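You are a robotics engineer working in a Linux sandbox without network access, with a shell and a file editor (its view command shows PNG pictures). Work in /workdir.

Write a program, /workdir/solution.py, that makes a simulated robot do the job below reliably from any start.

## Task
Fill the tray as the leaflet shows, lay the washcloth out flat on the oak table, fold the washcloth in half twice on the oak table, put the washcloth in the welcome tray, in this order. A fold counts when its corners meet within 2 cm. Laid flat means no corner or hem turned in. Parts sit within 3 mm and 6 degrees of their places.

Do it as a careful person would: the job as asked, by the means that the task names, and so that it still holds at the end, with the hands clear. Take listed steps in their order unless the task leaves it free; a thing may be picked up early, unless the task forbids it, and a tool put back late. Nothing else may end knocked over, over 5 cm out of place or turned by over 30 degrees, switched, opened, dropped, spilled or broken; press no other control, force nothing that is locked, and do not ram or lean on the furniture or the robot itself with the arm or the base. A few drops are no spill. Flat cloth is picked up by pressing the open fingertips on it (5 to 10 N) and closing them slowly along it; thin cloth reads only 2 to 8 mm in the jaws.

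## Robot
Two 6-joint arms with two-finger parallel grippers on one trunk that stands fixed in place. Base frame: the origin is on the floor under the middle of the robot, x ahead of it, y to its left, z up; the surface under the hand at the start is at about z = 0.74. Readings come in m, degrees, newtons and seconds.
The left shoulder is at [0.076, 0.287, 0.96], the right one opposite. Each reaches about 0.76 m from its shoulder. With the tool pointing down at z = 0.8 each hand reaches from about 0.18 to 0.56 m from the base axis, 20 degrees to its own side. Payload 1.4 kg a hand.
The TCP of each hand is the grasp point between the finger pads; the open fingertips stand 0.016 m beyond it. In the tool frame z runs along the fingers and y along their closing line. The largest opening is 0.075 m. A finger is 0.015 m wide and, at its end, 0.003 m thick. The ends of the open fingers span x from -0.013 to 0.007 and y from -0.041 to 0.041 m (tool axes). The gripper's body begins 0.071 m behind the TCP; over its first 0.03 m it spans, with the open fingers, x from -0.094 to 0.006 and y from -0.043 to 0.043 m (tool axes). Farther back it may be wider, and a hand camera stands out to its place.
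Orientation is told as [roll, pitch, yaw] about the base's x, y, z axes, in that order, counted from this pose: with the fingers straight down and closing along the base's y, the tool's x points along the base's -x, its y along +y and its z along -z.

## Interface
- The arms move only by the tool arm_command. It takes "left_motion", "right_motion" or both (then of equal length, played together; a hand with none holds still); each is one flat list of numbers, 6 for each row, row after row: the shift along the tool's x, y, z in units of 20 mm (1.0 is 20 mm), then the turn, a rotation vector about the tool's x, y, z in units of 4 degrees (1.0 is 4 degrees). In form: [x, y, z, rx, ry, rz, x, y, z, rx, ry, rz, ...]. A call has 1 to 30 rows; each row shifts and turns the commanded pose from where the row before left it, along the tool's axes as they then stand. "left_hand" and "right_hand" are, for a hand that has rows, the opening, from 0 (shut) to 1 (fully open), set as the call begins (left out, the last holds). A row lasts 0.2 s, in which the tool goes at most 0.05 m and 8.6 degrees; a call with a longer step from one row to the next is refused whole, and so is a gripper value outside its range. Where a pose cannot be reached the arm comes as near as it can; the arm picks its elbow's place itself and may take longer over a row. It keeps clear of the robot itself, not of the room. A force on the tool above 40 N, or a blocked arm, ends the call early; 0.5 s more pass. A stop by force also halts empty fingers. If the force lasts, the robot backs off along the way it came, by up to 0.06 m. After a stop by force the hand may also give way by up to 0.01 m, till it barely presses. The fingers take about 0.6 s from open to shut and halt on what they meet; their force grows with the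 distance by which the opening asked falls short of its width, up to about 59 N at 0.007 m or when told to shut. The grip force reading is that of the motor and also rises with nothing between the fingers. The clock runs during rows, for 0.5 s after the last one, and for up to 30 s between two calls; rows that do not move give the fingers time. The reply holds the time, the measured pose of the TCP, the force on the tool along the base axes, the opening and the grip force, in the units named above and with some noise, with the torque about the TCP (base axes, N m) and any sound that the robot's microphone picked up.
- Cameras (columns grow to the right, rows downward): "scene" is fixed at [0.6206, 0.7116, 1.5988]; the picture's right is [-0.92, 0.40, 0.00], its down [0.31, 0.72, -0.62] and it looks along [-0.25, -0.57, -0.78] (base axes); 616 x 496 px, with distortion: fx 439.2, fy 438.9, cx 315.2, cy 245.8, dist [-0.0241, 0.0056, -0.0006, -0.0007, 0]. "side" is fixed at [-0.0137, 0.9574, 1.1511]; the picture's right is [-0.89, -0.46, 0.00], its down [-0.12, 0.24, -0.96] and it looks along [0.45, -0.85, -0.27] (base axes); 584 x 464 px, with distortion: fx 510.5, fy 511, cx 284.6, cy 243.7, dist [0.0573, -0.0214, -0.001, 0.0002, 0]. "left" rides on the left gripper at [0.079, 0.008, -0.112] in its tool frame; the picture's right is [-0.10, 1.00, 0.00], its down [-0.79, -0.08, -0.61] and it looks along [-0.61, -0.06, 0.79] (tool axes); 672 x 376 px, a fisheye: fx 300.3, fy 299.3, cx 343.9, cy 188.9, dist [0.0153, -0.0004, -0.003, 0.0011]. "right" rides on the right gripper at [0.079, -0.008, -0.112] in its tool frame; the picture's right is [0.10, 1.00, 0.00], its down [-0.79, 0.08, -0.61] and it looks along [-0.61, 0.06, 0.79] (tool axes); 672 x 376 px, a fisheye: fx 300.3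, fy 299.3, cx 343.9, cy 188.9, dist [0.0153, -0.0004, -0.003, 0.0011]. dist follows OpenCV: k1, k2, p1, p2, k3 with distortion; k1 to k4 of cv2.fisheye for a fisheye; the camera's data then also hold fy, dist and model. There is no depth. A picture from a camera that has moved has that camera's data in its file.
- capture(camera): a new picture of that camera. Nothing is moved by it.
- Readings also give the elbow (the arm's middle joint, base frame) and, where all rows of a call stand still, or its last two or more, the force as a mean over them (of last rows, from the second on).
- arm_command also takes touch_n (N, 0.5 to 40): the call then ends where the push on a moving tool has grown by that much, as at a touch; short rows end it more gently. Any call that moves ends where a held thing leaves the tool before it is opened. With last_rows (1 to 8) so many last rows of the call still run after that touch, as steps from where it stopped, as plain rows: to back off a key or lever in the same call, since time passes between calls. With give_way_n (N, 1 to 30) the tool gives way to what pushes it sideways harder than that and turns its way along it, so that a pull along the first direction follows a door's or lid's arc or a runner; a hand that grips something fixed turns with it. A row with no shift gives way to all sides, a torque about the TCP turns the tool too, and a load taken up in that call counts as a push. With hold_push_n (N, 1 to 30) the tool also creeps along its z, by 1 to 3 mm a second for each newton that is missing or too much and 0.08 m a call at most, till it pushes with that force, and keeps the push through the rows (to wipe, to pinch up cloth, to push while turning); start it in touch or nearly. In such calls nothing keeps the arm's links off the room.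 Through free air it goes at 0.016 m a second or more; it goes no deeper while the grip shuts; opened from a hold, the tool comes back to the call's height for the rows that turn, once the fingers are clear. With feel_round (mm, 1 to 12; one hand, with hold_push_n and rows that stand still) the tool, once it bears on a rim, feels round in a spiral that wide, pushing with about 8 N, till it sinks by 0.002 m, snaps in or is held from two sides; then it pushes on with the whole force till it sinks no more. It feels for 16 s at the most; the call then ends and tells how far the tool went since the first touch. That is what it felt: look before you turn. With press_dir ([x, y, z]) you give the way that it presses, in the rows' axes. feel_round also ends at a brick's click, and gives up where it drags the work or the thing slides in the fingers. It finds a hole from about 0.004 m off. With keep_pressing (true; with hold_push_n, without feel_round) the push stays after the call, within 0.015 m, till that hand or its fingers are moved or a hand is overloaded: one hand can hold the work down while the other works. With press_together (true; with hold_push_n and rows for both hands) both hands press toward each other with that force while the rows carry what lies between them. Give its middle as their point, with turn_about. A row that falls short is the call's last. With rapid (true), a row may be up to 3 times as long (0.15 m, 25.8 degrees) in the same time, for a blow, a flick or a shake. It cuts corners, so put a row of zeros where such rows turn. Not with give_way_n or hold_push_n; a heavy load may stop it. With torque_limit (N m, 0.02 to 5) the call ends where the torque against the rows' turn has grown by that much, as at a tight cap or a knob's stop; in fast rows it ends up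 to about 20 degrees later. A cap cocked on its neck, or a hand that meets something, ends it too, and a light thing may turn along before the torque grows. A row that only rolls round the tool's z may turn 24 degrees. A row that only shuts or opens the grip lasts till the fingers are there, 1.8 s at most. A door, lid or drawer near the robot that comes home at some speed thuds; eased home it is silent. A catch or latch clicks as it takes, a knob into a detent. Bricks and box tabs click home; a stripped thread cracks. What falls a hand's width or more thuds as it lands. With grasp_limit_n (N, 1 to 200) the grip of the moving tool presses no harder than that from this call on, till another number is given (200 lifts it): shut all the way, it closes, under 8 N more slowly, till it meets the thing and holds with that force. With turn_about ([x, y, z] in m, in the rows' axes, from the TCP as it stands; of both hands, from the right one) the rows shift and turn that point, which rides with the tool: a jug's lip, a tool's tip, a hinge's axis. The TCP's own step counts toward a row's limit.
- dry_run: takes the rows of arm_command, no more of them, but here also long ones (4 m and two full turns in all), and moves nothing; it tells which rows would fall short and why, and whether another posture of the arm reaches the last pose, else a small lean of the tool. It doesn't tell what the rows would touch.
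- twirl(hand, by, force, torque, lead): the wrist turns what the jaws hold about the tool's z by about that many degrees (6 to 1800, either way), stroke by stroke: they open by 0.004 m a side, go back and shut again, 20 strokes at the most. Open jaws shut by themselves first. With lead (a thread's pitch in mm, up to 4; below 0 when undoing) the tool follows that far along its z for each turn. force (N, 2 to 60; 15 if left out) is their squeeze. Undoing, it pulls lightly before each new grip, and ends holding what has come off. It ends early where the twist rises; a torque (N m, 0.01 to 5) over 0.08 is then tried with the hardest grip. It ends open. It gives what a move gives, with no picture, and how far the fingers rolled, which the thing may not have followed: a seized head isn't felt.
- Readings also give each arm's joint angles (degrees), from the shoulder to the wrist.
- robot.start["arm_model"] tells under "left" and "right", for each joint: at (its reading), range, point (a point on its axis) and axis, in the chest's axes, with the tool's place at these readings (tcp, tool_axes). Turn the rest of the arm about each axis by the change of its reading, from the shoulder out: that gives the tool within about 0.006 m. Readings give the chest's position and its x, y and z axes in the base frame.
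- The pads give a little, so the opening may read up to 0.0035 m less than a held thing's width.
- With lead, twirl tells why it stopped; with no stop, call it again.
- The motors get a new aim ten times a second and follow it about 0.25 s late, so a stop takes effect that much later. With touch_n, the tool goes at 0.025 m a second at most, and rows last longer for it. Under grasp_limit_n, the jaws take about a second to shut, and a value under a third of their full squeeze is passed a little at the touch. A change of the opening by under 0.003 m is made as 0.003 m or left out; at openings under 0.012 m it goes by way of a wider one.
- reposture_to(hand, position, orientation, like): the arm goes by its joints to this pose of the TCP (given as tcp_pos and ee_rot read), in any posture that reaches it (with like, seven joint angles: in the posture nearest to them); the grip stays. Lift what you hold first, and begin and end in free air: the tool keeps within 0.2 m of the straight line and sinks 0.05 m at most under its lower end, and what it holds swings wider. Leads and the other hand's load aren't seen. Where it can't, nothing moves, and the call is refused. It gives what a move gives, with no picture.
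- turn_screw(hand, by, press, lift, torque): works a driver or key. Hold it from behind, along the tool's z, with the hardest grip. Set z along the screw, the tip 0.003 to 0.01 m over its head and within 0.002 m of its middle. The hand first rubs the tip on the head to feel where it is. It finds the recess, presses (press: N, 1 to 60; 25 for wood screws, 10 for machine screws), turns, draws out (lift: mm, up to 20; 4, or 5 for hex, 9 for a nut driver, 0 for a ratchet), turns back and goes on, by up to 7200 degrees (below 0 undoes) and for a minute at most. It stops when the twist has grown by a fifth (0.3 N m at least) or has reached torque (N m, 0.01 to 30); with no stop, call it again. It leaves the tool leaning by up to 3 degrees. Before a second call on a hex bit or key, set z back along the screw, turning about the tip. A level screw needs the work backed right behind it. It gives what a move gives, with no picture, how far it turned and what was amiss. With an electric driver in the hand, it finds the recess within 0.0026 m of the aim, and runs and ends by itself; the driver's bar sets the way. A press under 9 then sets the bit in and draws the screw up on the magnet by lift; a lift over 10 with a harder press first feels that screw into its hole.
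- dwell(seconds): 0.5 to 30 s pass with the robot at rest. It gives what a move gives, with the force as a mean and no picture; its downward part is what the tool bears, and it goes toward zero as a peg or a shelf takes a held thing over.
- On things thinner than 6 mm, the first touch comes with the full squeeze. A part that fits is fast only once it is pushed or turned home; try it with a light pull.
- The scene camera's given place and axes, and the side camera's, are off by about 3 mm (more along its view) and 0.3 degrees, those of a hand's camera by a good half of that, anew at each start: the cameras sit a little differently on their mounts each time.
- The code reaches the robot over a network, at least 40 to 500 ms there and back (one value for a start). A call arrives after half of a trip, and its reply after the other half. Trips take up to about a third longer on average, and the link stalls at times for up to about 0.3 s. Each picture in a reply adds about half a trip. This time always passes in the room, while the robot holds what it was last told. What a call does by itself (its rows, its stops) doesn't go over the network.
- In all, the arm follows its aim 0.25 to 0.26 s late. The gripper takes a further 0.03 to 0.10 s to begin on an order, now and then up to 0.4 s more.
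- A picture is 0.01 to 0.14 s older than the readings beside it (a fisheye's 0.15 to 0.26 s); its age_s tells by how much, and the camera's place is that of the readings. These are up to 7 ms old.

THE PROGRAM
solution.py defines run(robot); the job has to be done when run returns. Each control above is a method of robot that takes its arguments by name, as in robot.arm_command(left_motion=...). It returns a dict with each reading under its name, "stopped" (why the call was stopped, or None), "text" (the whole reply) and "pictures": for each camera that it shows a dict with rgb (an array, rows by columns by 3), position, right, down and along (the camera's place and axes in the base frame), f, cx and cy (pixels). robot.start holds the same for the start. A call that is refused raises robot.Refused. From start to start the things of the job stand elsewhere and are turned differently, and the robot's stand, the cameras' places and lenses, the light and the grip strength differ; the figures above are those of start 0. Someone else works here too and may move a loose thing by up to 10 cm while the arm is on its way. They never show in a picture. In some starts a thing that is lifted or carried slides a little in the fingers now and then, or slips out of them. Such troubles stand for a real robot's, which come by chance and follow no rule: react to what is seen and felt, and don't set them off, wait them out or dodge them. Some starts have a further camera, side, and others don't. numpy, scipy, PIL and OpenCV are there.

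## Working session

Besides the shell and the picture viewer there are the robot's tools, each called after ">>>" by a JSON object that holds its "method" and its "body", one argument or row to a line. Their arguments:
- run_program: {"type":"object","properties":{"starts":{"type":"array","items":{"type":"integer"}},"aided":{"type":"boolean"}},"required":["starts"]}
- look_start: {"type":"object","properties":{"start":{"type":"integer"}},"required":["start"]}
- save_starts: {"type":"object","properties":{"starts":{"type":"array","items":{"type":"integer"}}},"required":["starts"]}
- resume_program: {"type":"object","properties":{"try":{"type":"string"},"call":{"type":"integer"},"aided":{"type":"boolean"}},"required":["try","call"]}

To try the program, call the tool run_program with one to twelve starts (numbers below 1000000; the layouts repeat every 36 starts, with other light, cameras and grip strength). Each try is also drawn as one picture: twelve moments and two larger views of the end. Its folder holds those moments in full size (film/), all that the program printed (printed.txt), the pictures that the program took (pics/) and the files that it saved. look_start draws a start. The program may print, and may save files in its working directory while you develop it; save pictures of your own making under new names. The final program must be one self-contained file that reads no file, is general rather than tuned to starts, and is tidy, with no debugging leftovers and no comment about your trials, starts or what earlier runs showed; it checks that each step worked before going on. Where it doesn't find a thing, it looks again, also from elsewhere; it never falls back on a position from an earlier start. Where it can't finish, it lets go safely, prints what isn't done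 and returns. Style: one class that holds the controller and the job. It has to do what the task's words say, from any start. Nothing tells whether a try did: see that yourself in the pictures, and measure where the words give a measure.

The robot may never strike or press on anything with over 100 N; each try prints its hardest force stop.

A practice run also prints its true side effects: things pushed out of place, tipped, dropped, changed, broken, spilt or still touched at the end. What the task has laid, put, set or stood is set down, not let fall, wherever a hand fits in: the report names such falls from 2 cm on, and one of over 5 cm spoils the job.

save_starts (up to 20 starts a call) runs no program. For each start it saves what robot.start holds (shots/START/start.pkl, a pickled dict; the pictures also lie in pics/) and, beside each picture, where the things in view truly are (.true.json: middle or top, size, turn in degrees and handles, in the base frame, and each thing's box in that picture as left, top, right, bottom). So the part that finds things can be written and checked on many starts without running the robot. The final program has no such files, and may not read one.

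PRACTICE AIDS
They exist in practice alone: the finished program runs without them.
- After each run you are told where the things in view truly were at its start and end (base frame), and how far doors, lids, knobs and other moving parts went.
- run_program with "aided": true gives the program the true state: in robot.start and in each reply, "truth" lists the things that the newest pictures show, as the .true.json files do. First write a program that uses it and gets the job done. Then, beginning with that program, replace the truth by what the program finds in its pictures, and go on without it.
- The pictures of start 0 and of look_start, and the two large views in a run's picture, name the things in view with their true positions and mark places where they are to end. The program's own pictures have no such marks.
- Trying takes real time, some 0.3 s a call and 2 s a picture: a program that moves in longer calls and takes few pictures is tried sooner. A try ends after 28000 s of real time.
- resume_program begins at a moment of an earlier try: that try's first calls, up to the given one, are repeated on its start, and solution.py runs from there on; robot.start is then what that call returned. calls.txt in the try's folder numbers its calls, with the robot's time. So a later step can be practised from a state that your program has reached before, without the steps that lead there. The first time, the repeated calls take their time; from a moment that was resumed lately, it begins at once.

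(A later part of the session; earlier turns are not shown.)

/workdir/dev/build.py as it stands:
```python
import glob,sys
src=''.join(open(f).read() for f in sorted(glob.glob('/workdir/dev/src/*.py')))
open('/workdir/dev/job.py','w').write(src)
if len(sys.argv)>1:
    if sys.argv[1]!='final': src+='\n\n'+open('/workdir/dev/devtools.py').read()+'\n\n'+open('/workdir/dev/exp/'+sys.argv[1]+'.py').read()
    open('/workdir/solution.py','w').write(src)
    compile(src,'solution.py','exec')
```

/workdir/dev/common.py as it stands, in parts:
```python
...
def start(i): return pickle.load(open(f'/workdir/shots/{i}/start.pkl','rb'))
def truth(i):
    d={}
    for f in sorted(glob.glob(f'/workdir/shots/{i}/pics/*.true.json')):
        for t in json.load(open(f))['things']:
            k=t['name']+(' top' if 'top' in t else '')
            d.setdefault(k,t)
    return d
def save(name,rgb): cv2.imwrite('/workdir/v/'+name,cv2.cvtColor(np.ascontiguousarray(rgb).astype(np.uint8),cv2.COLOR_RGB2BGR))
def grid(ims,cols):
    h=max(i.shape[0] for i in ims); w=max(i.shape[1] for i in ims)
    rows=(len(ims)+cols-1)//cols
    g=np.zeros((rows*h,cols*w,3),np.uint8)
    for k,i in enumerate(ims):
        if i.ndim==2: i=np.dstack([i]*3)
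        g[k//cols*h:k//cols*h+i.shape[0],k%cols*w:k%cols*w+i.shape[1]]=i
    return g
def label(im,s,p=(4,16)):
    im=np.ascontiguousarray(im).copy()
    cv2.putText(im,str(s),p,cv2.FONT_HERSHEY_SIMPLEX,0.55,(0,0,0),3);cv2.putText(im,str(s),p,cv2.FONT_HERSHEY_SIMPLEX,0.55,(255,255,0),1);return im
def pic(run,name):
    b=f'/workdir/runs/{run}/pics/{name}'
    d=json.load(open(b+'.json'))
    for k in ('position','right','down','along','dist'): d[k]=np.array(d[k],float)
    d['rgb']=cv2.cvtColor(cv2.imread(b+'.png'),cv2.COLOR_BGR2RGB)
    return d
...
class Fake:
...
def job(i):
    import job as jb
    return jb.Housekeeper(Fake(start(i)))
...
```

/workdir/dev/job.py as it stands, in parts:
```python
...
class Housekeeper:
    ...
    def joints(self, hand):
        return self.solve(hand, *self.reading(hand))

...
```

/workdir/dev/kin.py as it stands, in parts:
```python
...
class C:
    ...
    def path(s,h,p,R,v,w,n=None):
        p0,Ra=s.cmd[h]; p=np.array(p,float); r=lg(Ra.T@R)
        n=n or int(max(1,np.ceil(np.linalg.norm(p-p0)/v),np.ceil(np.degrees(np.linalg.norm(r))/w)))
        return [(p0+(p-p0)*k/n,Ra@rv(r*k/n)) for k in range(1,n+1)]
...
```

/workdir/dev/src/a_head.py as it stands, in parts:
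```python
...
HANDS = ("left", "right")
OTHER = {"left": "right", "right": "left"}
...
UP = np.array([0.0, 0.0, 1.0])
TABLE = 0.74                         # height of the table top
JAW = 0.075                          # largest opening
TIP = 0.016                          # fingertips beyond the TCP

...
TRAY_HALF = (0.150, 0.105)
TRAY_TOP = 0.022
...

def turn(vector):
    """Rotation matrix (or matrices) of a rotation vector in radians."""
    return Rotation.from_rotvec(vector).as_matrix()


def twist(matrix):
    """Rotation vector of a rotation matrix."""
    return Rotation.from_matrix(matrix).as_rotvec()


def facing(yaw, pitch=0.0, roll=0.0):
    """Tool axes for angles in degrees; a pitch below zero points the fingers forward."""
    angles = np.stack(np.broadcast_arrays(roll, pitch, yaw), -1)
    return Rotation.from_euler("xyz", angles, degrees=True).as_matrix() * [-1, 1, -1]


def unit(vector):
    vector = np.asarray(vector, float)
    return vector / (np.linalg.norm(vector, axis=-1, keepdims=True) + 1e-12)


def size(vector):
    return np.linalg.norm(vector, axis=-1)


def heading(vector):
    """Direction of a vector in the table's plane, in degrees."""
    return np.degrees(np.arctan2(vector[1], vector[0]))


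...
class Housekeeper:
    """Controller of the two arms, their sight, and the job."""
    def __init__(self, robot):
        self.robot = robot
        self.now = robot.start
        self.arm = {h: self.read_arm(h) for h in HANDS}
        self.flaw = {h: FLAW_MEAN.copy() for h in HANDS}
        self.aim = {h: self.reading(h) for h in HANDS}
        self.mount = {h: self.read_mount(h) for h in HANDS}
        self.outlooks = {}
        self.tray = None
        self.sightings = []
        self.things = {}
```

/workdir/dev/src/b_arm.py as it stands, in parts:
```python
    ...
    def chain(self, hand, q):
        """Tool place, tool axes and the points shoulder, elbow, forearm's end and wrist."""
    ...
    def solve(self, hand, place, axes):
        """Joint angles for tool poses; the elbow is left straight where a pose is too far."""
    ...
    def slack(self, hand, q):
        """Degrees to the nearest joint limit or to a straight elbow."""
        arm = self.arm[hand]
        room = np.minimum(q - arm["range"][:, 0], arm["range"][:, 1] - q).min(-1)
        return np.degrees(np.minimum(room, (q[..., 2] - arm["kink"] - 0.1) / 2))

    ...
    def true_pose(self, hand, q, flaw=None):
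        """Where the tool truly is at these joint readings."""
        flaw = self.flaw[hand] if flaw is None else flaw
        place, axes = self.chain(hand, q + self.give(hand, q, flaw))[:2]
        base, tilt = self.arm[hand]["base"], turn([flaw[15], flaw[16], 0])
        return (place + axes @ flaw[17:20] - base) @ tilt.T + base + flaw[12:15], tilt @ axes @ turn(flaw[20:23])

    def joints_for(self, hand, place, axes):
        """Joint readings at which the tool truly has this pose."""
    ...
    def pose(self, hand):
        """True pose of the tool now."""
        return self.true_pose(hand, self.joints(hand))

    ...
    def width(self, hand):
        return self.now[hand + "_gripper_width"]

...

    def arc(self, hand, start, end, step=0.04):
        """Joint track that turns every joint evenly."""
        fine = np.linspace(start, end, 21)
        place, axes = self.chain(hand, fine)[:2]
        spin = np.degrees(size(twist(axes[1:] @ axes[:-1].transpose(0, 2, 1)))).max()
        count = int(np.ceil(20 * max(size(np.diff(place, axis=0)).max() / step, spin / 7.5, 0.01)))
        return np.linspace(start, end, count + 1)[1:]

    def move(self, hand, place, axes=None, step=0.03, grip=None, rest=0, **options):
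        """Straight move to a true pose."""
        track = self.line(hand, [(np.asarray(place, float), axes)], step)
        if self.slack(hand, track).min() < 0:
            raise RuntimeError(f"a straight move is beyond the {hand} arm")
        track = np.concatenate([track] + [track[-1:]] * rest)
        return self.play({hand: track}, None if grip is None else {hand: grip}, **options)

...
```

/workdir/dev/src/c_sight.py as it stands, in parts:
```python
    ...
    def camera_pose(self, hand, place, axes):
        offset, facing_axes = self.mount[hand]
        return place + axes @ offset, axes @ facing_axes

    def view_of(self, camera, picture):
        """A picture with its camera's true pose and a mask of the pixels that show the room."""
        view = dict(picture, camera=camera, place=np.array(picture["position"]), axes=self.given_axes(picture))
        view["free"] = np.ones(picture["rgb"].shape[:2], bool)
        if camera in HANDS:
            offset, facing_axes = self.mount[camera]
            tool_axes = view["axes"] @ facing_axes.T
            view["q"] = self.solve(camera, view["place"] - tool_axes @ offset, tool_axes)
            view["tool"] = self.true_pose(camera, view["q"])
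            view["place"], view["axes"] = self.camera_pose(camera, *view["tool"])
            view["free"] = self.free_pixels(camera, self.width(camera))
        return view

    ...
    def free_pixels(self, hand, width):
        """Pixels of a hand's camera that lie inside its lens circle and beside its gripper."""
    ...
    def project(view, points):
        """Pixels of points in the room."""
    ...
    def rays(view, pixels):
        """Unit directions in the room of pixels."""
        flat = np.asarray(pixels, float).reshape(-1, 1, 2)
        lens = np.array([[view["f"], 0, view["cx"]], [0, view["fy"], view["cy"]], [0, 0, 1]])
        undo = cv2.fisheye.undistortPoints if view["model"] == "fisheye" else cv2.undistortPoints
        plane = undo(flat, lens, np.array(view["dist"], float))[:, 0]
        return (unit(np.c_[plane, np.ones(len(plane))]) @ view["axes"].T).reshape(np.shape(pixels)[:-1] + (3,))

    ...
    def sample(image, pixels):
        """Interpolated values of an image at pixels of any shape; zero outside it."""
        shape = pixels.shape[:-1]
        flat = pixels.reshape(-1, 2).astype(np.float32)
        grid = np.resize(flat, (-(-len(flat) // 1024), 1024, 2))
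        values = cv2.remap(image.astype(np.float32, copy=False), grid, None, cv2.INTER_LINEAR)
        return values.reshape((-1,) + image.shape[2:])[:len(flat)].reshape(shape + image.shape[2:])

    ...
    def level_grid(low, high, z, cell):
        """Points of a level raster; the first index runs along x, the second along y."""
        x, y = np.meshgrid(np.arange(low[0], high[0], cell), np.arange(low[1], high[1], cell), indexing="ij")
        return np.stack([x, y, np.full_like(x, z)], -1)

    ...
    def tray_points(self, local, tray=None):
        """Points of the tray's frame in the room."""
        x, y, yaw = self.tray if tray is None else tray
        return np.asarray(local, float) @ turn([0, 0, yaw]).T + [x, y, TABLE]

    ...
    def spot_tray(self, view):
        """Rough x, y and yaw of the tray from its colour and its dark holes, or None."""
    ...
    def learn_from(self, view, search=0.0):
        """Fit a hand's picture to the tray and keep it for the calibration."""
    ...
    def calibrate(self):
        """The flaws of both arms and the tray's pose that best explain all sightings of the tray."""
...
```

View /workdir/v/a.png

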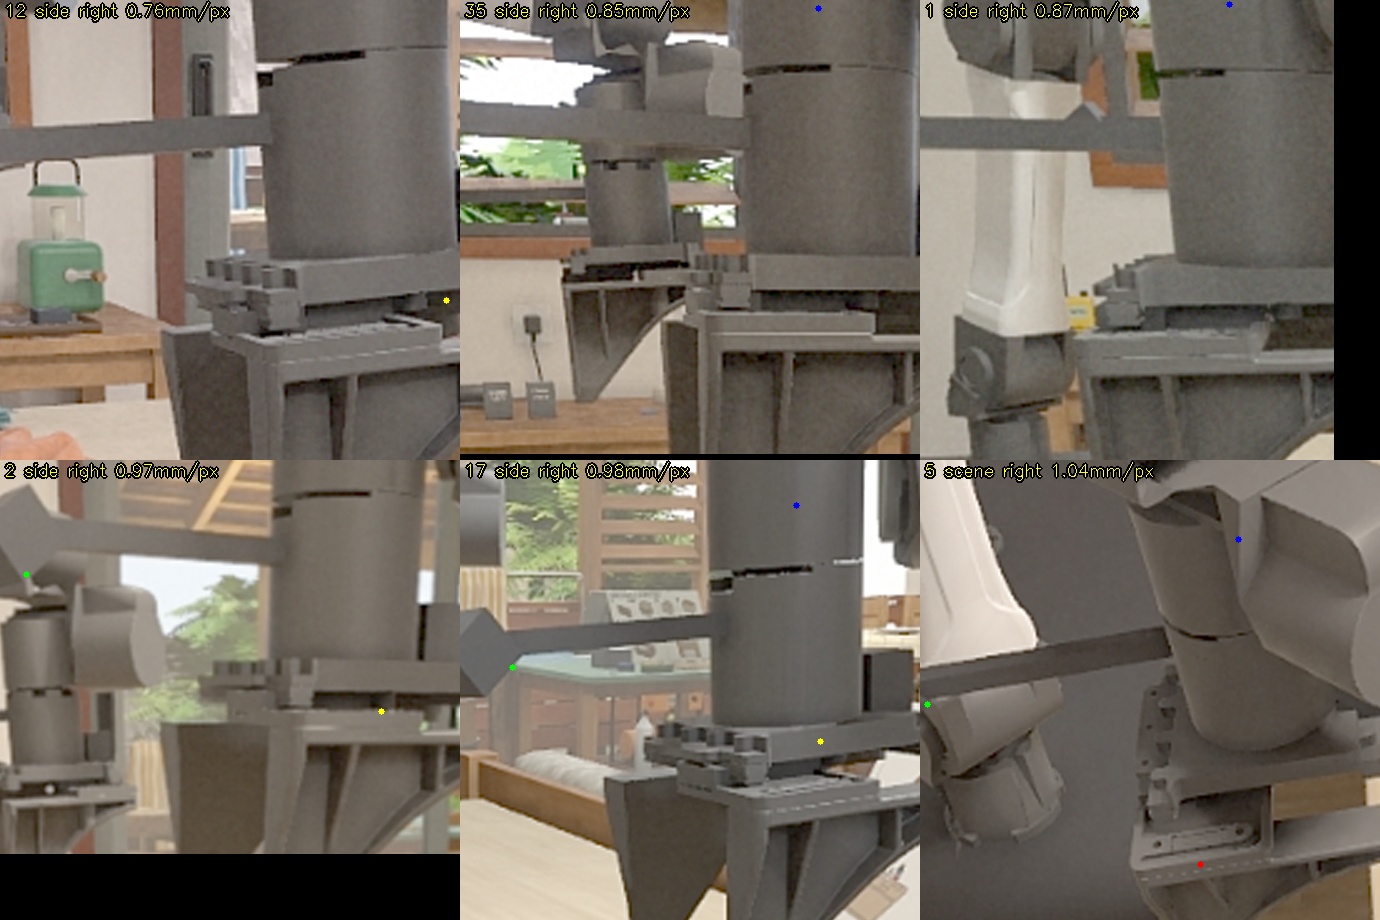

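```bash
cd /workdir/runs/004_start0; ls; ls pics | head -12; head -12 calls.txt; cat pics/$(ls pics | grep left.json | sed -n 2p); cd /workdir; cat solution.py | head -80; python3 - <<'E'
import sys; sys.path.insert(0,'/workdir/dev')
from common import *
from job import *
H=job(0)
print(np.degrees(H.arm['left']['range']),np.degrees(H.arm['right']['range']), np.degrees(H.arm['left']['kink']))
print(np.degrees(H.joints('left')),np.degrees(H.joints('right')))
for i in range(36):
    T=truth(i); c=T['washcloth']; tr=T['welcome tray top']['top']; b=T.get('flower block',{}).get('centre')
    print(i,round(tr[0]+.047,3),tr[1],'cloth',c['centre'][:2],c['lies_open'],'blk',None if b is None else (np.array(b[:2])-[tr[0]+.047,tr[1]]).round(3), 'side' in H.robot.start['pictures'] and 'side' in start(i)['pictures'])
E
```

```text
calls.txt
film
film.png
log.pkl
pics
printed.txt
solution.py
000_left.json
000_left.png
000_right.json
000_right.png
000_scene.json
000_scene.png
000_side.json
000_side.png
004_right.json
004_right.png
006_right.json
006_right.png
1 2.9 s arm_command
2 6.2 s arm_command
3 6.5 s capture
4 10.9 s arm_command
5 11.2 s capture
6 15.8 s arm_command
7 16.1 s capture
8 20.6 s arm_command
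9 21.0 s capture
10 23.9 s arm_command
11 24.2 s capture
12 27.2 s arm_command
{"position": [0.2296, 0.0357, 1.0777], "right": [0.9545, -0.1879, 0.2317], "down": [-0.2912, -0.756, 0.5863], "along": [0.065, -0.6271, -0.7762], "f": 300.3, "cx": 343.9, "cy": 188.9, "fy": 299.3, "dist": [0.0153, -0.0004, -0.003, 0.0011], "model": "fisheye", "age_s": 0.221}import sys; sys.path.insert(0,'/workdir/dev')
from kin import *
def run(robot):
    c=C(robot); rng=np.random.default_rng(1)
    T=[t for t in robot.start['truth'] if t['name']=='welcome tray' and 'top' in t][0]['top']
    tc=np.array([T[0]+0.047,T[1],0.762])
    P=np.array([[x,y,0] for x in np.linspace(-.15,.15,7) for y in np.linspace(-.105,.105,5)])+tc
    for h,o,park in (('right','left',[0.25,0.42,0.98]),('left','right',[0.2,-0.55,0.98])):
        c.go(o,park,rpy(0,0,0))
        cam=robot.start['pictures'][h]; cp,cR=campose(cam)
        p0=np.array(robot.start[h+'_tcp_pos']);Ra=rpy(*robot.start[h+'_ee_rot'])
        tp=Ra.T@(cp-p0);tR=Ra.T@cR
        n=0
        while n<22:
            p=np.array([rng.uniform(.22,.6),rng.uniform(-.45,.05) if h=='right' else rng.uniform(-.2,.2),rng.uniform(.87,1.03)])
            R=rv([0,0,np.radians(rng.uniform(-100,100))])@rpy(rng.uniform(-15,15),rng.uniform(-45,25),0)
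            if any(c.arm[h].margin(c.arm[h].ik(*x))<4 for x in c.path(h,p,R,0.03,7)[1:]): continue
            if np.linalg.norm(c.arm[h].fk(c.arm[h].ik(p,R),True)[2][3][:2]-c.arm[h].pt[0][:2])<0.15: continue
            uv=project(cam,P,(p+R@tp,R@tR))
            ok=(uv[:,0]>60)&(uv[:,0]<620)&(uv[:,1]>5)&(uv[:,1]<230)
            if ok.mean()<0.8: continue
            c.go(h,p,R,v=0.04,w=8); c.see(h); n+=1
            if n%8==0: c.see('scene')
    c.dump()
[[-148.  173.]
 [ -88.  118.]
 [   2.  175.]
 [ -88.   88.]
 [   2.  178.]
 [-118.  118.]] [[-148.  173.]
 [ -88.  118.]
 [   2.  175.]
 [ -88.   88.]
 [   2.  178.]
 [-118.  118.]] 13.754753264248064
[39.011  7.158 85.026 87.377 89.455 38.813] [28.343 10.777 91.676 77.134 89.654 28.243]
0 0.38 -0.175 cloth [0.373, 0.149] 0.38 blk [0.195 0.23 ] True
1 0.48 -0.225 cloth [0.449, 0.02] 0.33 blk None True
2 0.38 -0.325 cloth [0.376, -0.016] 0.34 blk [0.195 0.23 ] True
3 0.38 -0.275 cloth [0.308, 0.011] 0.35 blk [0.15  0.224] True
4 0.38 -0.175 cloth [0.33, 0.167] 0.34 blk [0.195 0.23 ] True
5 0.48 -0.275 cloth [0.429, 0.045] 0.38 blk None True
6 0.43 -0.225 cloth [0.425, 0.037] 0.24 blk [0.195 0.23 ] True
7 0.38 -0.325 cloth [0.313, 0.0] 0.24 blk [0.195 0.23 ] True
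8 0.38 -0.275 cloth [0.312, -0.011] 0.35 blk [0.195 0.23 ] True
9 0.38 -0.225 cloth [0.335, 0.091] 0.23 blk [0.195 0.23 ] True
10 0.38 -0.275 cloth [0.326, -0.012] 0.36 blk [0.171 0.241] True
11 0.38 -0.225 cloth [0.324, 0.032] 0.26 blk [0.195 0.23 ] True
12 0.43 -0.125 cloth [0.421, 0.178] 0.35 blk None True
13 0.38 -0.225 cloth [0.302, 0.043] 0.34 blk [0.195 0.23 ] True
14 0.38 -0.125 cloth [0.286, 0.144] 0.24 blk [0.195 0.23 ] True
15 0.38 -0.325 cloth [0.297, -0.041] 0.33 blk [0.195 0.23 ] True
16 0.43 -0.225 cloth [0.47, 0.032] 0.24 blk [0.195 0.23 ] True
17 0.38 -0.175 cloth [0.31, 0.102] 0.39 blk [0.195 0.23 ] True
18 0.43 -0.275 cloth [0.371, 0.01] 0.38 blk [0.195 0.23 ] True
19 0.38 -0.175 cloth [0.379, 0.179] 0.25 blk [0.195 0.23 ] True
20 0.43 -0.175 cloth [0.393, 0.118] 0.38 blk [0.195 0.23 ] True
21 0.38 -0.175 cloth [0.374, 0.174] 0.25 blk [0.088 0.31 ] True
22 0.48 -0.225 cloth [0.441, 0.136] 0.24 blk None True
23 0.43 -0.275 cloth [0.409, 0.052] 0.32 blk [0.195 0.23 ] True
24 0.48 -0.175 cloth [0.47, 0.145] 0.25 blk None True
25 0.38 -0.275 cloth [0.326, -0.02] 0.36 blk [0.195 0.23 ] True
26 0.43 -0.225 cloth [0.443, 0.129] 0.24 blk [0.195 0.23 ] True
27 0.43 -0.175 cloth [0.421, 0.16] 0.3 blk [0.195 0.23 ] True
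28 0.48 -0.275 cloth [0.417, -0.03] 0.35 blk None True
29 0.43 -0.225 cloth [0.338, 0.081] 0.31 blk [0.195 0.23 ] True
30 0.43 -0.225 cloth [0.398, 0.013] 0.33 blk [0.155 0.286] True
31 0.48 -0.275 cloth [0.4, 0.021] 0.25 blk None True
32 0.38 -0.175 cloth [0.307, 0.091] 0.34 blk [0.138 0.229] True
33 0.43 -0.175 cloth [0.398, 0.068] 0.25 blk [0.195 0.23 ] True
34 0.43 -0.275 cloth [0.349, 0.058] 0.26 blk [0.195 0.23 ] True
35 0.43 -0.225 cloth [0.414, 0.126] 0.38 blk None True
```

```bash
cd /workdir/dev; mkdir -p exp; python3 - <<'E'
p='src/a_head.py'; s=open(p).read()
s=s.replace('''

def turn(vector):''','''
# The hand's shape in its tool frame: points on a finger (y from its pad) and balls (x, y, z, radius).
FINGER = np.array([[0, 0, 0.016], [0, 0.003, 0.016], [0.007, 0.004, 0.009], [-0.013, 0.003, 0.007], [0.008, 0, -0.005],
                   [0.008, 0.007, -0.02], [-0.012, 0.006, -0.01], [-0.033, 0.005, -0.02], [-0.033, 0, -0.02],
                   [0.009, 0.016, -0.043], [-0.02, 0.01, -0.04], [-0.05, 0.008, -0.043], [0.01, 0.026, -0.066],
                   [-0.03, 0.02, -0.066], [-0.07, 0.015, -0.066]])
BALLS = np.array([[x, y, -0.089, 0.02] for x in (-0.076, -0.044, -0.012) for y in (-0.025, 0, 0.025)]
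                 + [[-0.044, 0, -0.13, 0.035], [-0.044, 0, -0.17, 0.042], [0.01, 0, -0.125, 0.012],
                    [0.045, 0, -0.125, 0.012], [0.09, 0, -0.122, 0.025]])


def turn(vector):''',1)
s=s.replace("        self.outlooks = {}\n","        self.dice = np.random.default_rng(0)\n        self.clutter = 0.085\n")
open(p,'w').write(s)
p='src/b_arm.py'; s=open(p).read()
a=s.index("    def arc("); b=s.index("    def move(")
s=s[:a]+s[b:]
open(p,'w').write(s)
E
cat > src/d_plan.py <<'E'

    # ------------------------------------------------------------------ keeping clear

    def body(self, hand, q, width):
        """Centres and radii of balls that cover the hand and the arm at these joint readings."""
        place, axes = self.true_pose(hand, q)
        shoulder, elbow, end, wrist = self.chain(hand, q)[2]
        finger = FINGER + [0, width / 2, 0]
        local = np.concatenate([finger, finger * [1, -1, 1], BALLS[:, :3]])
        points = place[..., None, :] + local @ np.swapaxes(axes, -1, -2)
        links = np.stack([elbow + share * (end - elbow) for share in (0, 0.25, 0.5, 0.75, 1)], -2)
        return np.concatenate([points, links], -2), np.r_[np.zeros(2 * len(finger)), BALLS[:, 3], np.full(5, 0.045)]

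    def gap(self, points, skip=()):
        """Distance from points to the table and to what stands on it."""
        height = points[..., 2] - TABLE
        gaps = [height - self.clutter]
        if "table" in skip:
            gaps = [np.full_like(height, 1.0)]
        if self.tray is not None and "tray" not in skip:
            local = (points - self.tray_points([0, 0, 0])) @ turn([0, 0, self.tray[2]])
            gaps.append(np.maximum((abs(local[..., :2]) - TRAY_HALF).max(-1), height - TRAY_TOP))
        for name, thing in self.things.items():
            if name not in skip:
                for x, y, radius, top in thing["posts"]:
                    gaps.append(np.maximum(size(points[..., :2] - (x, y)) - radius, points[..., 2] - top))
        return np.min(gaps, 0)

    def room(self, hand, q, width=None, skip=()):
        """Free distance round an arm at these joint readings; below zero where it touches or cannot go."""
        points, radii = self.body(hand, q, self.width(hand) if width is None else width)
        gaps = np.minimum(self.gap(points, skip), np.maximum(points[..., 0] - MOUNT_FRONT, points[..., 2] - MOUNT_TOP))
        for arm in self.arm.values():
            pedestal = np.maximum(size(points[..., :2] - arm["base"][:2]) - 0.06, points[..., 2] - arm["base"][2] - 0.05)
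            gaps = np.minimum(gaps, pedestal)
        room = (gaps - radii).min(-1)
        if "arm" not in skip:
            other = OTHER[hand]
            room = np.minimum(room, self.apart((points, radii), self.body(other, self.joints(other), self.width(other))) - 0.02)
        return np.minimum(room, (self.slack(hand, q) - 1.5) / 100)

    @staticmethod
    def apart(one, other):
        """Least distance between two bodies."""
        coarse = np.r_[1, 9, 16, 24, 30, 32, 36, 38:49]
        spans = size(one[0][..., coarse, None, :] - other[0][..., None, coarse, :])
        return (spans - one[1][coarse, None] - other[1][coarse]).min((-1, -2))

    def route(self, hand, goal, step=0.04, below=0.0, skip=()):
        """A free joint track to a posture, arching over what is in the way; None if there is none."""
        start = self.solve(hand, *self.aim[hand])
        share = np.linspace(0, 1, 41)[:, None]
        arch = np.sin(np.pi * share) ** 0.7
        for rise, fold, swing in itertools.product((0, 0.12, 0.25, 0.4, 0.6), (0, -0.3, 0.3), (0, -0.4)):
            track = start + share * (goal - start) + arch * [swing, -rise, fold, 0, 0, 0]
            room = self.room(hand, track, skip=skip)
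            place, axes = self.true_pose(hand, track)
            if below:
                room = np.minimum(room, self.gap(place - below * UP, skip) - 0.01)
            if room.min() >= min(0.02, room[0] - 0.002, room[-1] - 0.002):
                spin = np.degrees(size(twist(axes[1:] @ axes[:-1].transpose(0, 2, 1))))
                rows = np.r_[0, np.cumsum(np.maximum(size(np.diff(place, axis=0)) / step, spin / min(7.5, 250 * step)) + 1e-6)]
                marks = np.linspace(0, rows[-1], int(rows[-1]) + 2)[1:]
                return np.stack([np.interp(marks, rows, joint) for joint in track.T], 1)
        return None

    def travel(self, hand, goal, grip=None, **options):
        """Take an arm to a posture through free air."""
        track = self.route(hand, goal, **options)
        if track is None and not np.allclose(self.joints(OTHER[hand]), self.rest(OTHER[hand]), atol=0.1):
            self.park(OTHER[hand])
            track = self.route(hand, goal, **options)
        if track is None:
            raise RuntimeError(f"no free way for the {hand} arm")
        if self.play({hand: track}, None if grip is None else {hand: grip}):
            raise RuntimeError(f"the {hand} arm was stopped on its way")

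    def rest(self, hand):
        """The posture in which an arm is out of the way."""
        side = self.arm[hand]["side"]
        return self.solve(hand, np.array([0.25, -0.5 * side, 1.02]), facing(-45 * side))

    def park(self, hand):
        if not np.allclose(self.joints(hand), self.rest(hand), atol=0.1):
            track = self.route(hand, self.rest(hand))
            if track is None or self.play({hand: track}):
                raise RuntimeError(f"the {hand} arm cannot get out of the way")

    # ------------------------------------------------------------------ choosing where to look from

    def vantage(self, hand, points, distance, slant=0.0, unlike=(), width=JAW, count=2500):
        """A posture whose camera shows the points from about this far and this many degrees off the vertical.

        unlike holds earlier views to differ from. Returns the posture and the share of the points that it shows.
        """
        points = np.asarray(points, float).reshape(-1, 3)
        middle, dice = points.mean(0), self.dice
        offset, facing_axes = self.mount[hand]
        lens = dict(self.robot.start["pictures"][hand], place=np.zeros(3), axes=np.eye(3))
        free = cv2.erode(np.pad(self.free_pixels(hand, width).astype(np.uint8), 1), np.ones((25, 25), np.uint8))[1:-1, 1:-1]
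        pixels = dice.permutation(np.argwhere(free[::4, ::4]))[:count, ::-1] * 4.0
        out = heading(middle - self.arm[hand]["base"])
        tilt = facing(out, dice.uniform(-60, 25, count), dice.uniform(-35, 35, count))
        axes = tilt @ turn(dice.uniform(-2, 2, count)[:, None] * UP)
        sight = ((axes @ facing_axes) @ self.rays(lens, pixels)[..., None])[..., 0]
        far = dice.uniform(0.85, 1.5, count)
        q = self.joints_for(hand, middle - sight * (distance * far)[:, None] - axes @ offset, axes)
        cost = abs(np.degrees(np.arccos(-sight[:, 2])) - slant) / 40 + abs(np.log(far)) * 1.5
        cost += abs(q - self.joints(hand)).max(1) * 0.1
        for view in unlike:
            cost += np.clip(1 - size(sight - unit(middle - view["place"])) / 0.6, 0, 1)
            if view["camera"] == hand:
                cost += 0.5 * np.clip(1 - abs(q[:, 5] - view["q"][5]), 0, 1)
        usable = self.slack(hand, q) > 4
        if not usable.any():
            return None, 0.0
        q, cost = q[usable], cost[usable]
        place, axes = self.camera_pose(hand, *self.true_pose(hand, q))
        shown = self.sample(free, self.project(dict(lens, place=place[:, None], axes=axes), points)).mean(1)
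        order = np.argsort(cost - 6 * shown)[:150]
        order = order[self.room(hand, q[order], width, skip=["arm"]) > 0.02]
        return (q[order[0]], shown[order[0]]) if len(order) else (None, 0.0)

    def observe(self, hand, points, distance, slant=0.0, unlike=()):
        """Take a hand's camera to where it shows the points, and look; None if there is no such place."""
        q, shown = self.vantage(hand, points, distance, slant, unlike)
        if shown < 0.3:
            return None
        self.travel(hand, q, JAW)
        return self.look(hand)

    def find_tray(self):
        """Rough pose of the tray, from the first pictures or else from a look round."""
        views = [self.view_of(name, picture) for name, picture in self.robot.start["pictures"].items() if name != "side"]
        views.sort(key=lambda view: view["camera"] != "scene")
        for view in views:
            self.tray = self.spot_tray(view)
            if self.tray is not None:
                return
        for hand, y in (("right", -0.25), ("left", 0.1), ("right", -0.45)):
            view = self.observe(hand, self.level_grid((0.25, y - 0.2), (0.66, y + 0.21), TABLE, 0.1), 0.45, 15)
            self.tray = view and self.spot_tray(view)
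            if self.tray is not None:
                return
        raise RuntimeError("the tray is not to be seen")

    def get_bearings(self):
        """Look at the tray from many postures of each arm, to learn where it is and how the arms err."""
        self.find_tray()
        views = []
        for hand in ("right", "left"):
            self.park(OTHER[hand])
            fitted = []
            for attempt in range(12):
                outline = self.tray_points([[x, y, TRAY_TOP] for x in (-0.14, 0, 0.14) for y in (-0.1, 0, 0.1)])
                view = self.observe(hand, outline, (0.3, 0.22)[attempt % 2], (20, 35, 10)[attempt % 3], fitted)
                if view is None:
                    continue
                if not self.sightings:
                    rough = self.spot_tray(view)
                    self.tray = self.tray if rough is None else rough
                if self.learn_from(view, 3 if fitted else 7) is not None:
                    self.calibrate()
                    fitted.append(view)
                if len(fitted) == 6:
                    break
            else:
                raise RuntimeError(f"the {hand} camera cannot make out the tray")
            views += fitted
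        return [self.view_of(view["camera"], view) for view in views]
E
python3 - <<'E'
p='/workdir/dev/src/a_head.py'; s=open(p).read()
s=s.replace("TIP = 0.016 ","MOUNT_FRONT, MOUNT_TOP = 0.125, 0.9  # the plate that carries the arms\nTIP = 0.016 ",1)
open(p,'w').write(s)
p='/workdir/dev/src/c_sight.py'; s=open(p).read()
s=s.replace('''            view["free"] = self.free_pixels(camera, self.width(camera))''','''            view["free"] = self.free_pixels(camera, view.setdefault("width", self.width(camera)))''')
open(p,'w').write(s)
E
cat > devtools.py <<'E'
import pickle, time, traceback


class Spy:
    """Development only: logs every call."""

    def __init__(self, robot):
        self.inner, self.start, self.log, self.calls = robot, robot.start, [], 0
        self.truth = {}
        self.note(robot.start)

    def note(self, reply):
        fresh = {t["name"] + (" top" if "top" in t else ""): t for t in reply.get("truth") or []}
        self.truth.update(fresh)
        return fresh

    def __getattr__(self, name):
        def call(**args):
            self.calls += 1
            try:
                reply = getattr(self.inner, name)(**args)
            except Exception as error:
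                self.log.append(dict(n=self.calls, kind=name, args=args, error=str(error)))
                raise
            self.log.append(dict(n=self.calls, kind=name, args=args, truth=self.note(reply),
                                 reply={k: v for k, v in reply.items() if k not in ("pictures", "truth", "arm_model")}))
            return reply
        call.__name__ = name
        return self.inner.Refused if name == "Refused" else call


class Dev(Housekeeper):
    def __init__(self, robot):
        spy = Spy(robot)
        self.spy, self.tag = spy, ""
        self.notes = open("notes.txt", "w")
        super().__init__(spy)

    def say(self, *what):
        text = " ".join(np.array2string(w, precision=4, suppress_small=True, max_line_width=200) if isinstance(w, np.ndarray)
                        else f"{w:.4g}" if isinstance(w, float) else str(w) for w in what)
        print(f"[{self.spy.calls} t={self.now['t']:.0f}]", text, file=self.notes, flush=True)

    def look(self, camera):
        view = super().look(camera)
        self.spy.log[-1].update(tag=self.tag, flaw={h: f.copy() for h, f in self.flaw.items()}, width=view.get("width"),
                                tray=None if self.tray is None else np.array(self.tray), camera=camera)
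        return view

    def play(self, tracks, grip=None, **options):
        result = super().play(tracks, grip, **options)
        self.spy.log[-1].update(tag=self.tag, aim=dict(self.aim), pose={h: self.pose(h) for h in HANDS})
        return result

    def dump(self):
        state = {k: v for k, v in self.__dict__.items() if k not in ("robot", "spy", "notes", "now")}
        pickle.dump(dict(log=self.spy.log, state=state, start={k: v for k, v in self.spy.start.items()}), open("log.pkl", "wb"))
        print("cpu", round(time.process_time(), 1), "t", self.now["t"], "calls", self.spy.calls)

    def restore(self, run, call):
        old = pickle.load(open(f"/workdir/runs/{run}/log.pkl", "rb"))
        for key in ("arm", "mount", "flaw", "tray", "sightings", "things", "clutter"):
            setattr(self, key, old["state"][key])
        self.aim = [e for e in old["log"] if e["n"] <= call and "aim" in e][-1]["aim"]


def run(robot):
    keeper = Dev(robot)
    try:
        experiment(keeper)
    except Exception:
        print(traceback.format_exc()[-900:])
    finally:
        keeper.dump()
E
cat >> common.py <<'E'
class Run:
    """A finished run, replayed offline."""
    def __init__(s,name):
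        import job as jb
        if not os.path.isdir(f'/workdir/runs/{name}'): name=os.path.basename(sorted(glob.glob(f'/workdir/runs/{name}*'))[-1])
        s.name=name; d=pickle.load(open(f'/workdir/runs/{name}/log.pkl','rb')); s.log=d['log']; s.state=d['state']
        s.H=jb.Housekeeper(Fake(d['start'])); s.H.__dict__.update({k:v for k,v in d['state'].items() if k in ('flaw','tray','things','clutter','sightings','arm','mount')})
        s.looks=[e for e in s.log if e['kind']=='capture' and 'camera' in e]
    def view(s,e,final=False):
        if isinstance(e,int): e=[x for x in s.looks if x['n']==e][0]
        p=pic(s.name,f"{e['n']+1:03d}_{e['camera']}"); p.setdefault('model','pinhole')
        if e['width'] is not None: p['width']=e['width']
        s.H.flaw=s.state['flaw'] if final else e['flaw']
        v=s.H.view_of(e['camera'],p); v['n']=e['n']; v['tag']=e['tag']; v['truth']=e['truth']; return v
    def views(s,f=lambda e:True,final=False): return [s.view(e,final) for e in s.looks if f(e)]
def mark(H,v,pts,col=(255,255,0),im=None,r=3,k=1):
    im=v['rgb'].copy() if im is None else im
    for p in H.project(v,np.array(pts,float).reshape(-1,3)): cv2.circle(im,(int((p[0]+.5)*k),int((p[1]+.5)*k)),r,col,1)
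    return im
def ortho(H,v,c,half,cell,z=0.742):
    g=H.level_grid((c[0]-half,c[1]-half),(c[0]+half-1e-9,c[1]+half-1e-9),z,cell)[::-1,::-1]
    px=H.project(v,g); im=H.sample(v['rgb'],px)*np.where(H.sample(v['free'],px)>.99,1,.3)[...,None]
    return np.ascontiguousarray(im.clip(0,255).astype(np.uint8))
def opix(p,c,half,cell): return (int((c[1]+half-p[1])/cell),int((c[0]+half-p[0])/cell))
E
cat > exp/look1.py <<'E'
def experiment(H):
    H.tag = "cal"
    H.get_bearings()
    T = H.spy.truth
    tr = T["welcome tray top"]["top"]
    H.say("tray", H.tray, tr, len(H.sightings))
    c = np.array(T["washcloth"]["centre"])
    area = H.level_grid(c[:2] - 0.16, c[:2] + 0.161, TABLE, 0.08)
    H.tag = "cloth"
    seen = []
    H.park("right")
    for k in range(2):
        seen.append(H.observe("left", area, 0.35, 5, seen))
    for p in T["washcloth"]["own_corners"]:
        H.tag = "corner"
        H.observe("left", H.level_grid(np.array(p[:2]) - 0.05, np.array(p[:2]) + 0.051, p[2], 0.05), 0.2, 10)
    H.park("left")
    H.tag = "leaflet"
    pts = [H.tray_points([0.33 + 0.3 * z, y, z]) for y in (-0.2, 0, 0.2) for z in (0.02, 0.12, 0.25)]
    H.observe("right", pts, 0.35, 75)
    seen = []
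    H.tag = "parts"
    for (x0, x1, y0, y1) in ((-0.2, 0.1, -0.22, -0.1), (0.1, 0.3, -0.22, 0.05), (0.1, 0.3, 0.0, 0.3)):
        H.observe("right", H.tray_points(H.level_grid((x0, y0), (x1 + 0.01, y1 + 0.01), 0.03, 0.06)), 0.35, 25)
E
python3 build.py look1; cat > t11.py <<'E'
from common import *; from job import *; import time
H=job(0); H.find_tray(); print(H.tray)
for h in HANDS:
    print(h,np.degrees(H.rest(h)),H.room(h,H.rest(h)),H.room(h,H.joints(h)))
    t=time.time(); r=H.route(h,H.rest(h)); print(len(r),time.time()-t)
    outline = H.tray_points([[x, y, TRAY_TOP] for x in (-0.14, 0, 0.14) for y in (-0.1, 0, 0.1)])
    for d,s in ((.3,20),(.22,35),(.3,10)):
        t=time.time(); q,sh=H.vantage(h,outline,d,s); print(np.degrees(q),sh,H.camera_pose(h,*H.true_pose(h,q))[0],time.time()-t)
E
python3 t11.py
```

```text
[ 0.38  -0.165  0.052]
left [-46.26   11.185  83.155  85.66   90.     -1.26 ] 0.008397725135755851 -0.008770790295978246
11 0.0040776729583740234
[ 68.456  10.459  96.097  47.73  112.585   6.198] 1.0 [0.17  0.063 1.035] 0.019115924835205078
[ 58.3    60.993  30.058  66.03  104.708 107.594] 0.8807509 [ 0.279 -0.251  1.   ] 0.02240753173828125
[ 60.736  11.886 110.417  28.124  85.939 -13.186] 1.0 [0.222 0.078 0.961] 0.02165842056274414
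right [-46.243  11.151  83.179  85.67   90.     -1.243] 0.008296107818553939 0.0936629992327394
10 0.003905057907104492
[ 31.273 -13.511 103.541  73.421 102.701 -46.482] 1.0 [ 0.246 -0.307  1.15 ] 0.0203707218170166
[  3.897 -21.793 156.181  31.994  66.818  94.297] 0.8888889 [ 0.207 -0.155  1.   ] 0.02211308479309082
[ 9.44   3.639 90.798 70.201 69.177 60.445] 0.8645833 [ 0.279 -0.146  1.158] 0.02078104019165039
```

```bash
cd /workdir/dev; sed -i 's/facing(-45 \* side))/facing(-45 * side, -10))/' src/d_plan.py; python3 build.py look1
```

```text
(no output)
```

>>> {"method": "run_program", "body": {
  "starts": [0,21,24,15],
  "aided": true
}}

```text
start 0: the program ran to its end; ended at 110 s after 47 calls; force stops 0; side effects: none; picture: runs/005_start0/film.png
truly, at the start (base frame, m): monoi flask middle [0.43, -0.341, 0.779], turned -104.0 degrees; lotion flask middle [0.261, -0.349, 0.779], turned 59.0 degrees; bath salts flask middle [0.318, -0.346, 0.779], turned 75.0 degrees; guest soap middle [0.608, -0.24, 0.752], turned -160.0 degrees; bud vase middle [0.591, -0.013, 0.764], turned -142.0 degrees; tiare flower middle [0.58, -0.112, 0.751], turned 138.0 degrees; washcloth middle [0.373, 0.149, 0.758], its own corners [[0.385, 0.245, 0.743], [0.411, 0.144, 0.743], [0.427, -0.003, 0.754], [0.255, 0.192, 0.743]], 38% lying open; oak table top [0.525, 0.375, 0.74], turned -90.0 degrees; welcome tray top [0.333, -0.175, 0.746], turned -90.0 degrees; welcome tray middle [0.38, -0.175, 0.751], turned -90.0 degrees; flower block middle [0.575, 0.055, 0.754], turned -90.0 degrees
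truly, at the end (base frame, m): monoi flask middle [0.43, -0.341, 0.779], turned -104.0 degrees; lotion flask middle [0.261, -0.349, 0.779], turned 59.0 degrees; bath salts flask middle [0.318, -0.346, 0.779], turned 75.0 degrees; guest soap middle [0.608, -0.24, 0.752], turned -160.0 degrees; bud vase middle [0.591, -0.013, 0.764], turned -142.0 degrees; tiare flower middle [0.58, -0.112, 0.751], turned 138.0 degrees; washcloth middle [0.373, 0.149, 0.758], its own corners [[0.385, 0.245, 0.743], [0.411, 0.144, 0.743], [0.427, -0.003, 0.754], [0.255, 0.192, 0.743]], 38% lying open; oak table top [0.525, 0.375, 0.74], turned -90.0 degrees; welcome tray top [0.333, -0.175, 0.746], turned -90.0 degrees; orange t-shirt middle [0.412, 0.599, 0.766], its own corners (two of the hem, then the upper outer ends) [[0.43, 0.591, 0.741], [0.396, 0.65, 0.741], [0.374, 0.686, 0.745], [0.479, 0.526, 0.741]], the middle of its top edge [0.412, 0.714, 0.741], 24% lying open; welcome tray middle [0.38, -0.175, 0.751], turned -90.0 degrees; flower block middle [0.575, 0.055, 0.754], turned -90.0 degrees; leaflet middle [0.754, -0.125, 0.873], turned -90.0 degrees
cpu 7.9 t 108.9 calls 47

start 21: the program ran to its end; ended at 86 s after 47 calls; force stops 0; side effects: none; picture: runs/005_start21/film.png
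truly, at the start (base frame, m): monoi flask middle [0.354, -0.338, 0.779], turned 60.0 degrees; lotion flask middle [0.236, -0.332, 0.779], turned 129.0 degrees; bath salts flask middle [0.299, -0.319, 0.779], turned -20.0 degrees; guest soap middle [0.505, -0.346, 0.752], turned 2.0 degrees; bud vase middle [0.59, -0.09, 0.764], turned -80.0 degrees; tiare flower middle [0.507, 0.144, 0.751], turned 0.0 degrees; washcloth middle [0.374, 0.174, 0.761], its own corners [[0.387, 0.26, 0.743], [0.393, 0.159, 0.742], [0.442, 0.064, 0.744], [0.297, 0.241, 0.756]], 25% lying open; oak table top [0.525, 0.375, 0.74], turned -90.0 degrees; welcome tray top [0.333, -0.175, 0.746], turned -90.0 degrees; flower block middle [0.468, 0.135, 0.754], turned -72.0 degrees; welcome tray middle [0.38, -0.175, 0.751], turned -90.0 degrees
truly, at the end (base frame, m): monoi flask middle [0.354, -0.338, 0.779], turned 60.0 degrees; lotion flask middle [0.236, -0.332, 0.779], turned 129.0 degrees; bath salts flask middle [0.299, -0.319, 0.779], turned -20.0 degrees; guest soap middle [0.505, -0.346, 0.752], turned 2.0 degrees; bud vase middle [0.59, -0.09, 0.764], turned -80.0 degrees; tiare flower middle [0.507, 0.144, 0.751], turned 0.0 degrees; washcloth middle [0.374, 0.174, 0.761], its own corners [[0.387, 0.26, 0.743], [0.393, 0.159, 0.742], [0.442, 0.064, 0.744], [0.297, 0.241, 0.756]], 25% lying open; oak table top [0.525, 0.375, 0.74], turned -90.0 degrees; welcome tray top [0.333, -0.175, 0.746], turned -90.0 degrees; welcome tray middle [0.38, -0.175, 0.751], turned -90.0 degrees; orange t-shirt middle [0.412, 0.599, 0.766], its own corners (two of the hem, then the upper outer ends) [[0.43, 0.591, 0.741], [0.396, 0.65, 0.741], [0.374, 0.686, 0.745], [0.479, 0.526, 0.741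]], the middle of its top edge [0.412, 0.714, 0.741], 24% lying open; flower block middle [0.468, 0.135, 0.754], turned -72.0 degrees; leaflet middle [0.756, -0.079, 0.873], turned -90.0 degrees
cpu 7.6 t 86.1 calls 47

start 24: the program ran to its end; ended at 83 s after 47 calls; force stops 0; side effects: none; picture: runs/005_start24/film.png
truly, at the start (base frame, m): monoi flask middle [0.332, -0.327, 0.779], turned -62.0 degrees; lotion flask middle [0.443, -0.343, 0.779], turned -155.0 degrees; bath salts flask middle [0.633, -0.344, 0.779], turned -103.0 degrees; guest soap middle [0.682, -0.235, 0.752], turned 167.0 degrees; bud vase middle [0.575, -0.333, 0.764], turned -141.0 degrees; tiare flower middle [0.681, -0.162, 0.751], turned 152.0 degrees; washcloth middle [0.47, 0.145, 0.761], its own corners [[0.487, 0.235, 0.743], [0.489, 0.131, 0.743], [0.536, 0.029, 0.743], [0.399, 0.218, 0.758]], 25% lying open; oak table top [0.625, 0.375, 0.74], turned -90.0 degrees; welcome tray top [0.433, -0.175, 0.746], turned -90.0 degrees; welcome tray middle [0.48, -0.175, 0.751], turned -90.0 degrees
truly, at the end (base frame, m): monoi flask middle [0.332, -0.327, 0.779], turned -62.0 degrees; lotion flask middle [0.443, -0.343, 0.779], turned -155.0 degrees; bath salts flask middle [0.633, -0.344, 0.779], turned -103.0 degrees; guest soap middle [0.682, -0.235, 0.752], turned 167.0 degrees; bud vase middle [0.575, -0.333, 0.764], turned -141.0 degrees; tiare flower middle [0.681, -0.162, 0.751], turned 152.0 degrees; washcloth middle [0.47, 0.145, 0.761], its own corners [[0.487, 0.235, 0.743], [0.489, 0.131, 0.743], [0.536, 0.029, 0.743], [0.399, 0.218, 0.758]], 25% lying open; oak table top [0.625, 0.375, 0.74], turned -90.0 degrees; welcome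 tray top [0.433, -0.175, 0.746], turned -90.0 degrees; welcome tray middle [0.48, -0.175, 0.751], turned -90.0 degrees; flower block middle [0.675, 0.055, 0.754], turned -90.0 degrees; orange t-shirt middle [0.512, 0.599, 0.766], its own corners (two of the hem, then the upper outer ends) [[0.53, 0.591, 0.741], [0.496, 0.649, 0.741], [0.474, 0.686, 0.745], [0.579, 0.526, 0.741]], the middle of its top edge [0.512, 0.714, 0.741], 24% lying open; leaflet middle [0.854, -0.125, 0.873], turned -90.0 degrees
cpu 6.7 t 82.5 calls 47

start 15: the program ran to its end; ended at 92 s after 47 calls; force stops 0; side effects: none; picture: runs/005_start15/film.png
truly, at the start (base frame, m): monoi flask middle [0.368, -0.492, 0.779], turned -83.0 degrees; lotion flask middle [0.282, -0.462, 0.779], turned 80.0 degrees; bath salts flask middle [0.537, -0.482, 0.779], turned 75.0 degrees; guest soap middle [0.598, -0.382, 0.752], turned 24.0 degrees; bud vase middle [0.512, 0.019, 0.764], turned 44.0 degrees; tiare flower middle [0.579, -0.315, 0.751], turned 148.0 degrees; washcloth middle [0.297, -0.041, 0.758], its own corners [[0.289, 0.055, 0.743], [0.332, -0.035, 0.743], [0.392, -0.152, 0.77], [0.182, -0.004, 0.757]], 33% lying open; oak table top [0.525, 0.225, 0.74], turned -90.0 degrees; welcome tray top [0.333, -0.325, 0.746], turned -90.0 degrees; welcome tray middle [0.38, -0.325, 0.751], turned -90.0 degrees; flower block middle [0.575, -0.095, 0.754], turned -90.0 degrees
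truly, at the end (base frame, m): monoi flask middle [0.368, -0.492, 0.779], turned -83.0 degrees; lotion flask middle [0.282, -0.462, 0.779], turned 80.0 degrees; bath salts flask middle [0.537, -0.482, 0.779], turned 75.0 degrees; guest soap middle [0.598, -0.382, 0.752], turned 24.0 degrees; bud vase middle [0.512, 0.019, 0.764], turned 44.0 degrees; tiare flower middle [0.579, -0.315, 0.751], turned 148.0 degrees; washcloth middle [0.297, -0.041, 0.758], its own corners [[0.289, 0.055, 0.743], [0.332, -0.035, 0.743], [0.392, -0.152, 0.77], [0.182, -0.004, 0.757]], 33% lying open; oak table top [0.525, 0.225, 0.74], turned -90.0 degrees; welcome tray top [0.333, -0.325, 0.746], turned -90.0 degrees; welcome tray middle [0.38, -0.325, 0.751], turned -90.0 degrees; orange t-shirt middle [0.412, 0.449, 0.766], its own corners (two of the hem, then the upper outer ends) [[0.43, 0.441, 0.741], [0.396, 0.5, 0.741], [0.374, 0.536, 0.745], [0.479, 0.376, 0.741]], the middle of its top edge [0.412, 0.564, 0.741], 24% lying open; flower block middle [0.575, -0.095, 0.754], turned -90.0 degrees; leaflet middle [0.748, -0.25, 0.873], turned -90.0 degrees; folded teal t-shirt middle [0.376, 0.86, 0.771], turned -89.0 degrees
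cpu 7.5 t 91.6 calls 47
```

```bash
cd /workdir/dev; cat ../runs/005_*/notes.txt; cat > t12.py <<'E'
from common import *; from job import *
ims=[]
for st in (0,21,24,15):
    R=Run(f'005_start{st}');H=R.H
    c=truth(st)['washcloth']
    for v in R.views(lambda e:e['tag']=='cloth'):
        o=ortho(H,v,c['centre'],.18,.0008,.748)
        for p in c['own_corners']: cv2.circle(o,opix(p,c['centre'],.18,.0008),6,(255,255,0),1)
        ims.append(label(o,st))
save('a.png',grid(ims,4))
ims=[]
for st in (0,21):
    R=Run(f'005_start{st}');H=R.H
    c=truth(st)['washcloth']
    for v,p in zip(R.views(lambda e:e['tag']=='corner'),c['own_corners']):
        o=ortho(H,v,p,.06,.0003,p[2]); cv2.circle(o,opix(p,p,.06,.0003),12,(255,255,0),1); ims.append(o)
save('b.png',grid(ims,4))
E
python3 t12.py
```

```text
[26 t=64] tray [ 0.3672 -0.1792 -0.0112] [0.333, -0.175, 0.746] 12
[26 t=52] tray [ 0.3819 -0.3256  0.0029] [0.333, -0.325, 0.746] 12
[26 t=53] tray [ 0.3923 -0.1744 -0.0015] [0.333, -0.175, 0.746] 12
[26 t=50] tray [ 0.4747 -0.1744  0.0002] [0.433, -0.175, 0.746] 12Traceback (most recent call last):
  File "/workdir/dev/t12.py", line 6, in <module>
    for v in R.views(lambda e:e['tag']=='cloth'):
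             ~~~~~~~^^^^^^^^^^^^^^^^^^^^^^^^^^^^
  File "/workdir/dev/common.py", line 50, in views
    def views(s,f=lambda e:True,final=False): return [s.view(e,final) for e in s.looks if f(e)]
                                                      ~~~~~~^^^^^^^^^
  File "/workdir/dev/common.py", line 46, in view
    p=pic(s.name,f"{e['n']+1:03d}_{e['camera']}"); p.setdefault('model','pinhole')
  File "/workdir/dev/common.py", line 24, in pic
    d=json.load(open(b+'.json'))
                ~~~~^^^^^^^^^^^
FileNotFoundError: [Errno 2] No such file or directory: '/workdir/runs/005_start0/pics/029_left.json'
```

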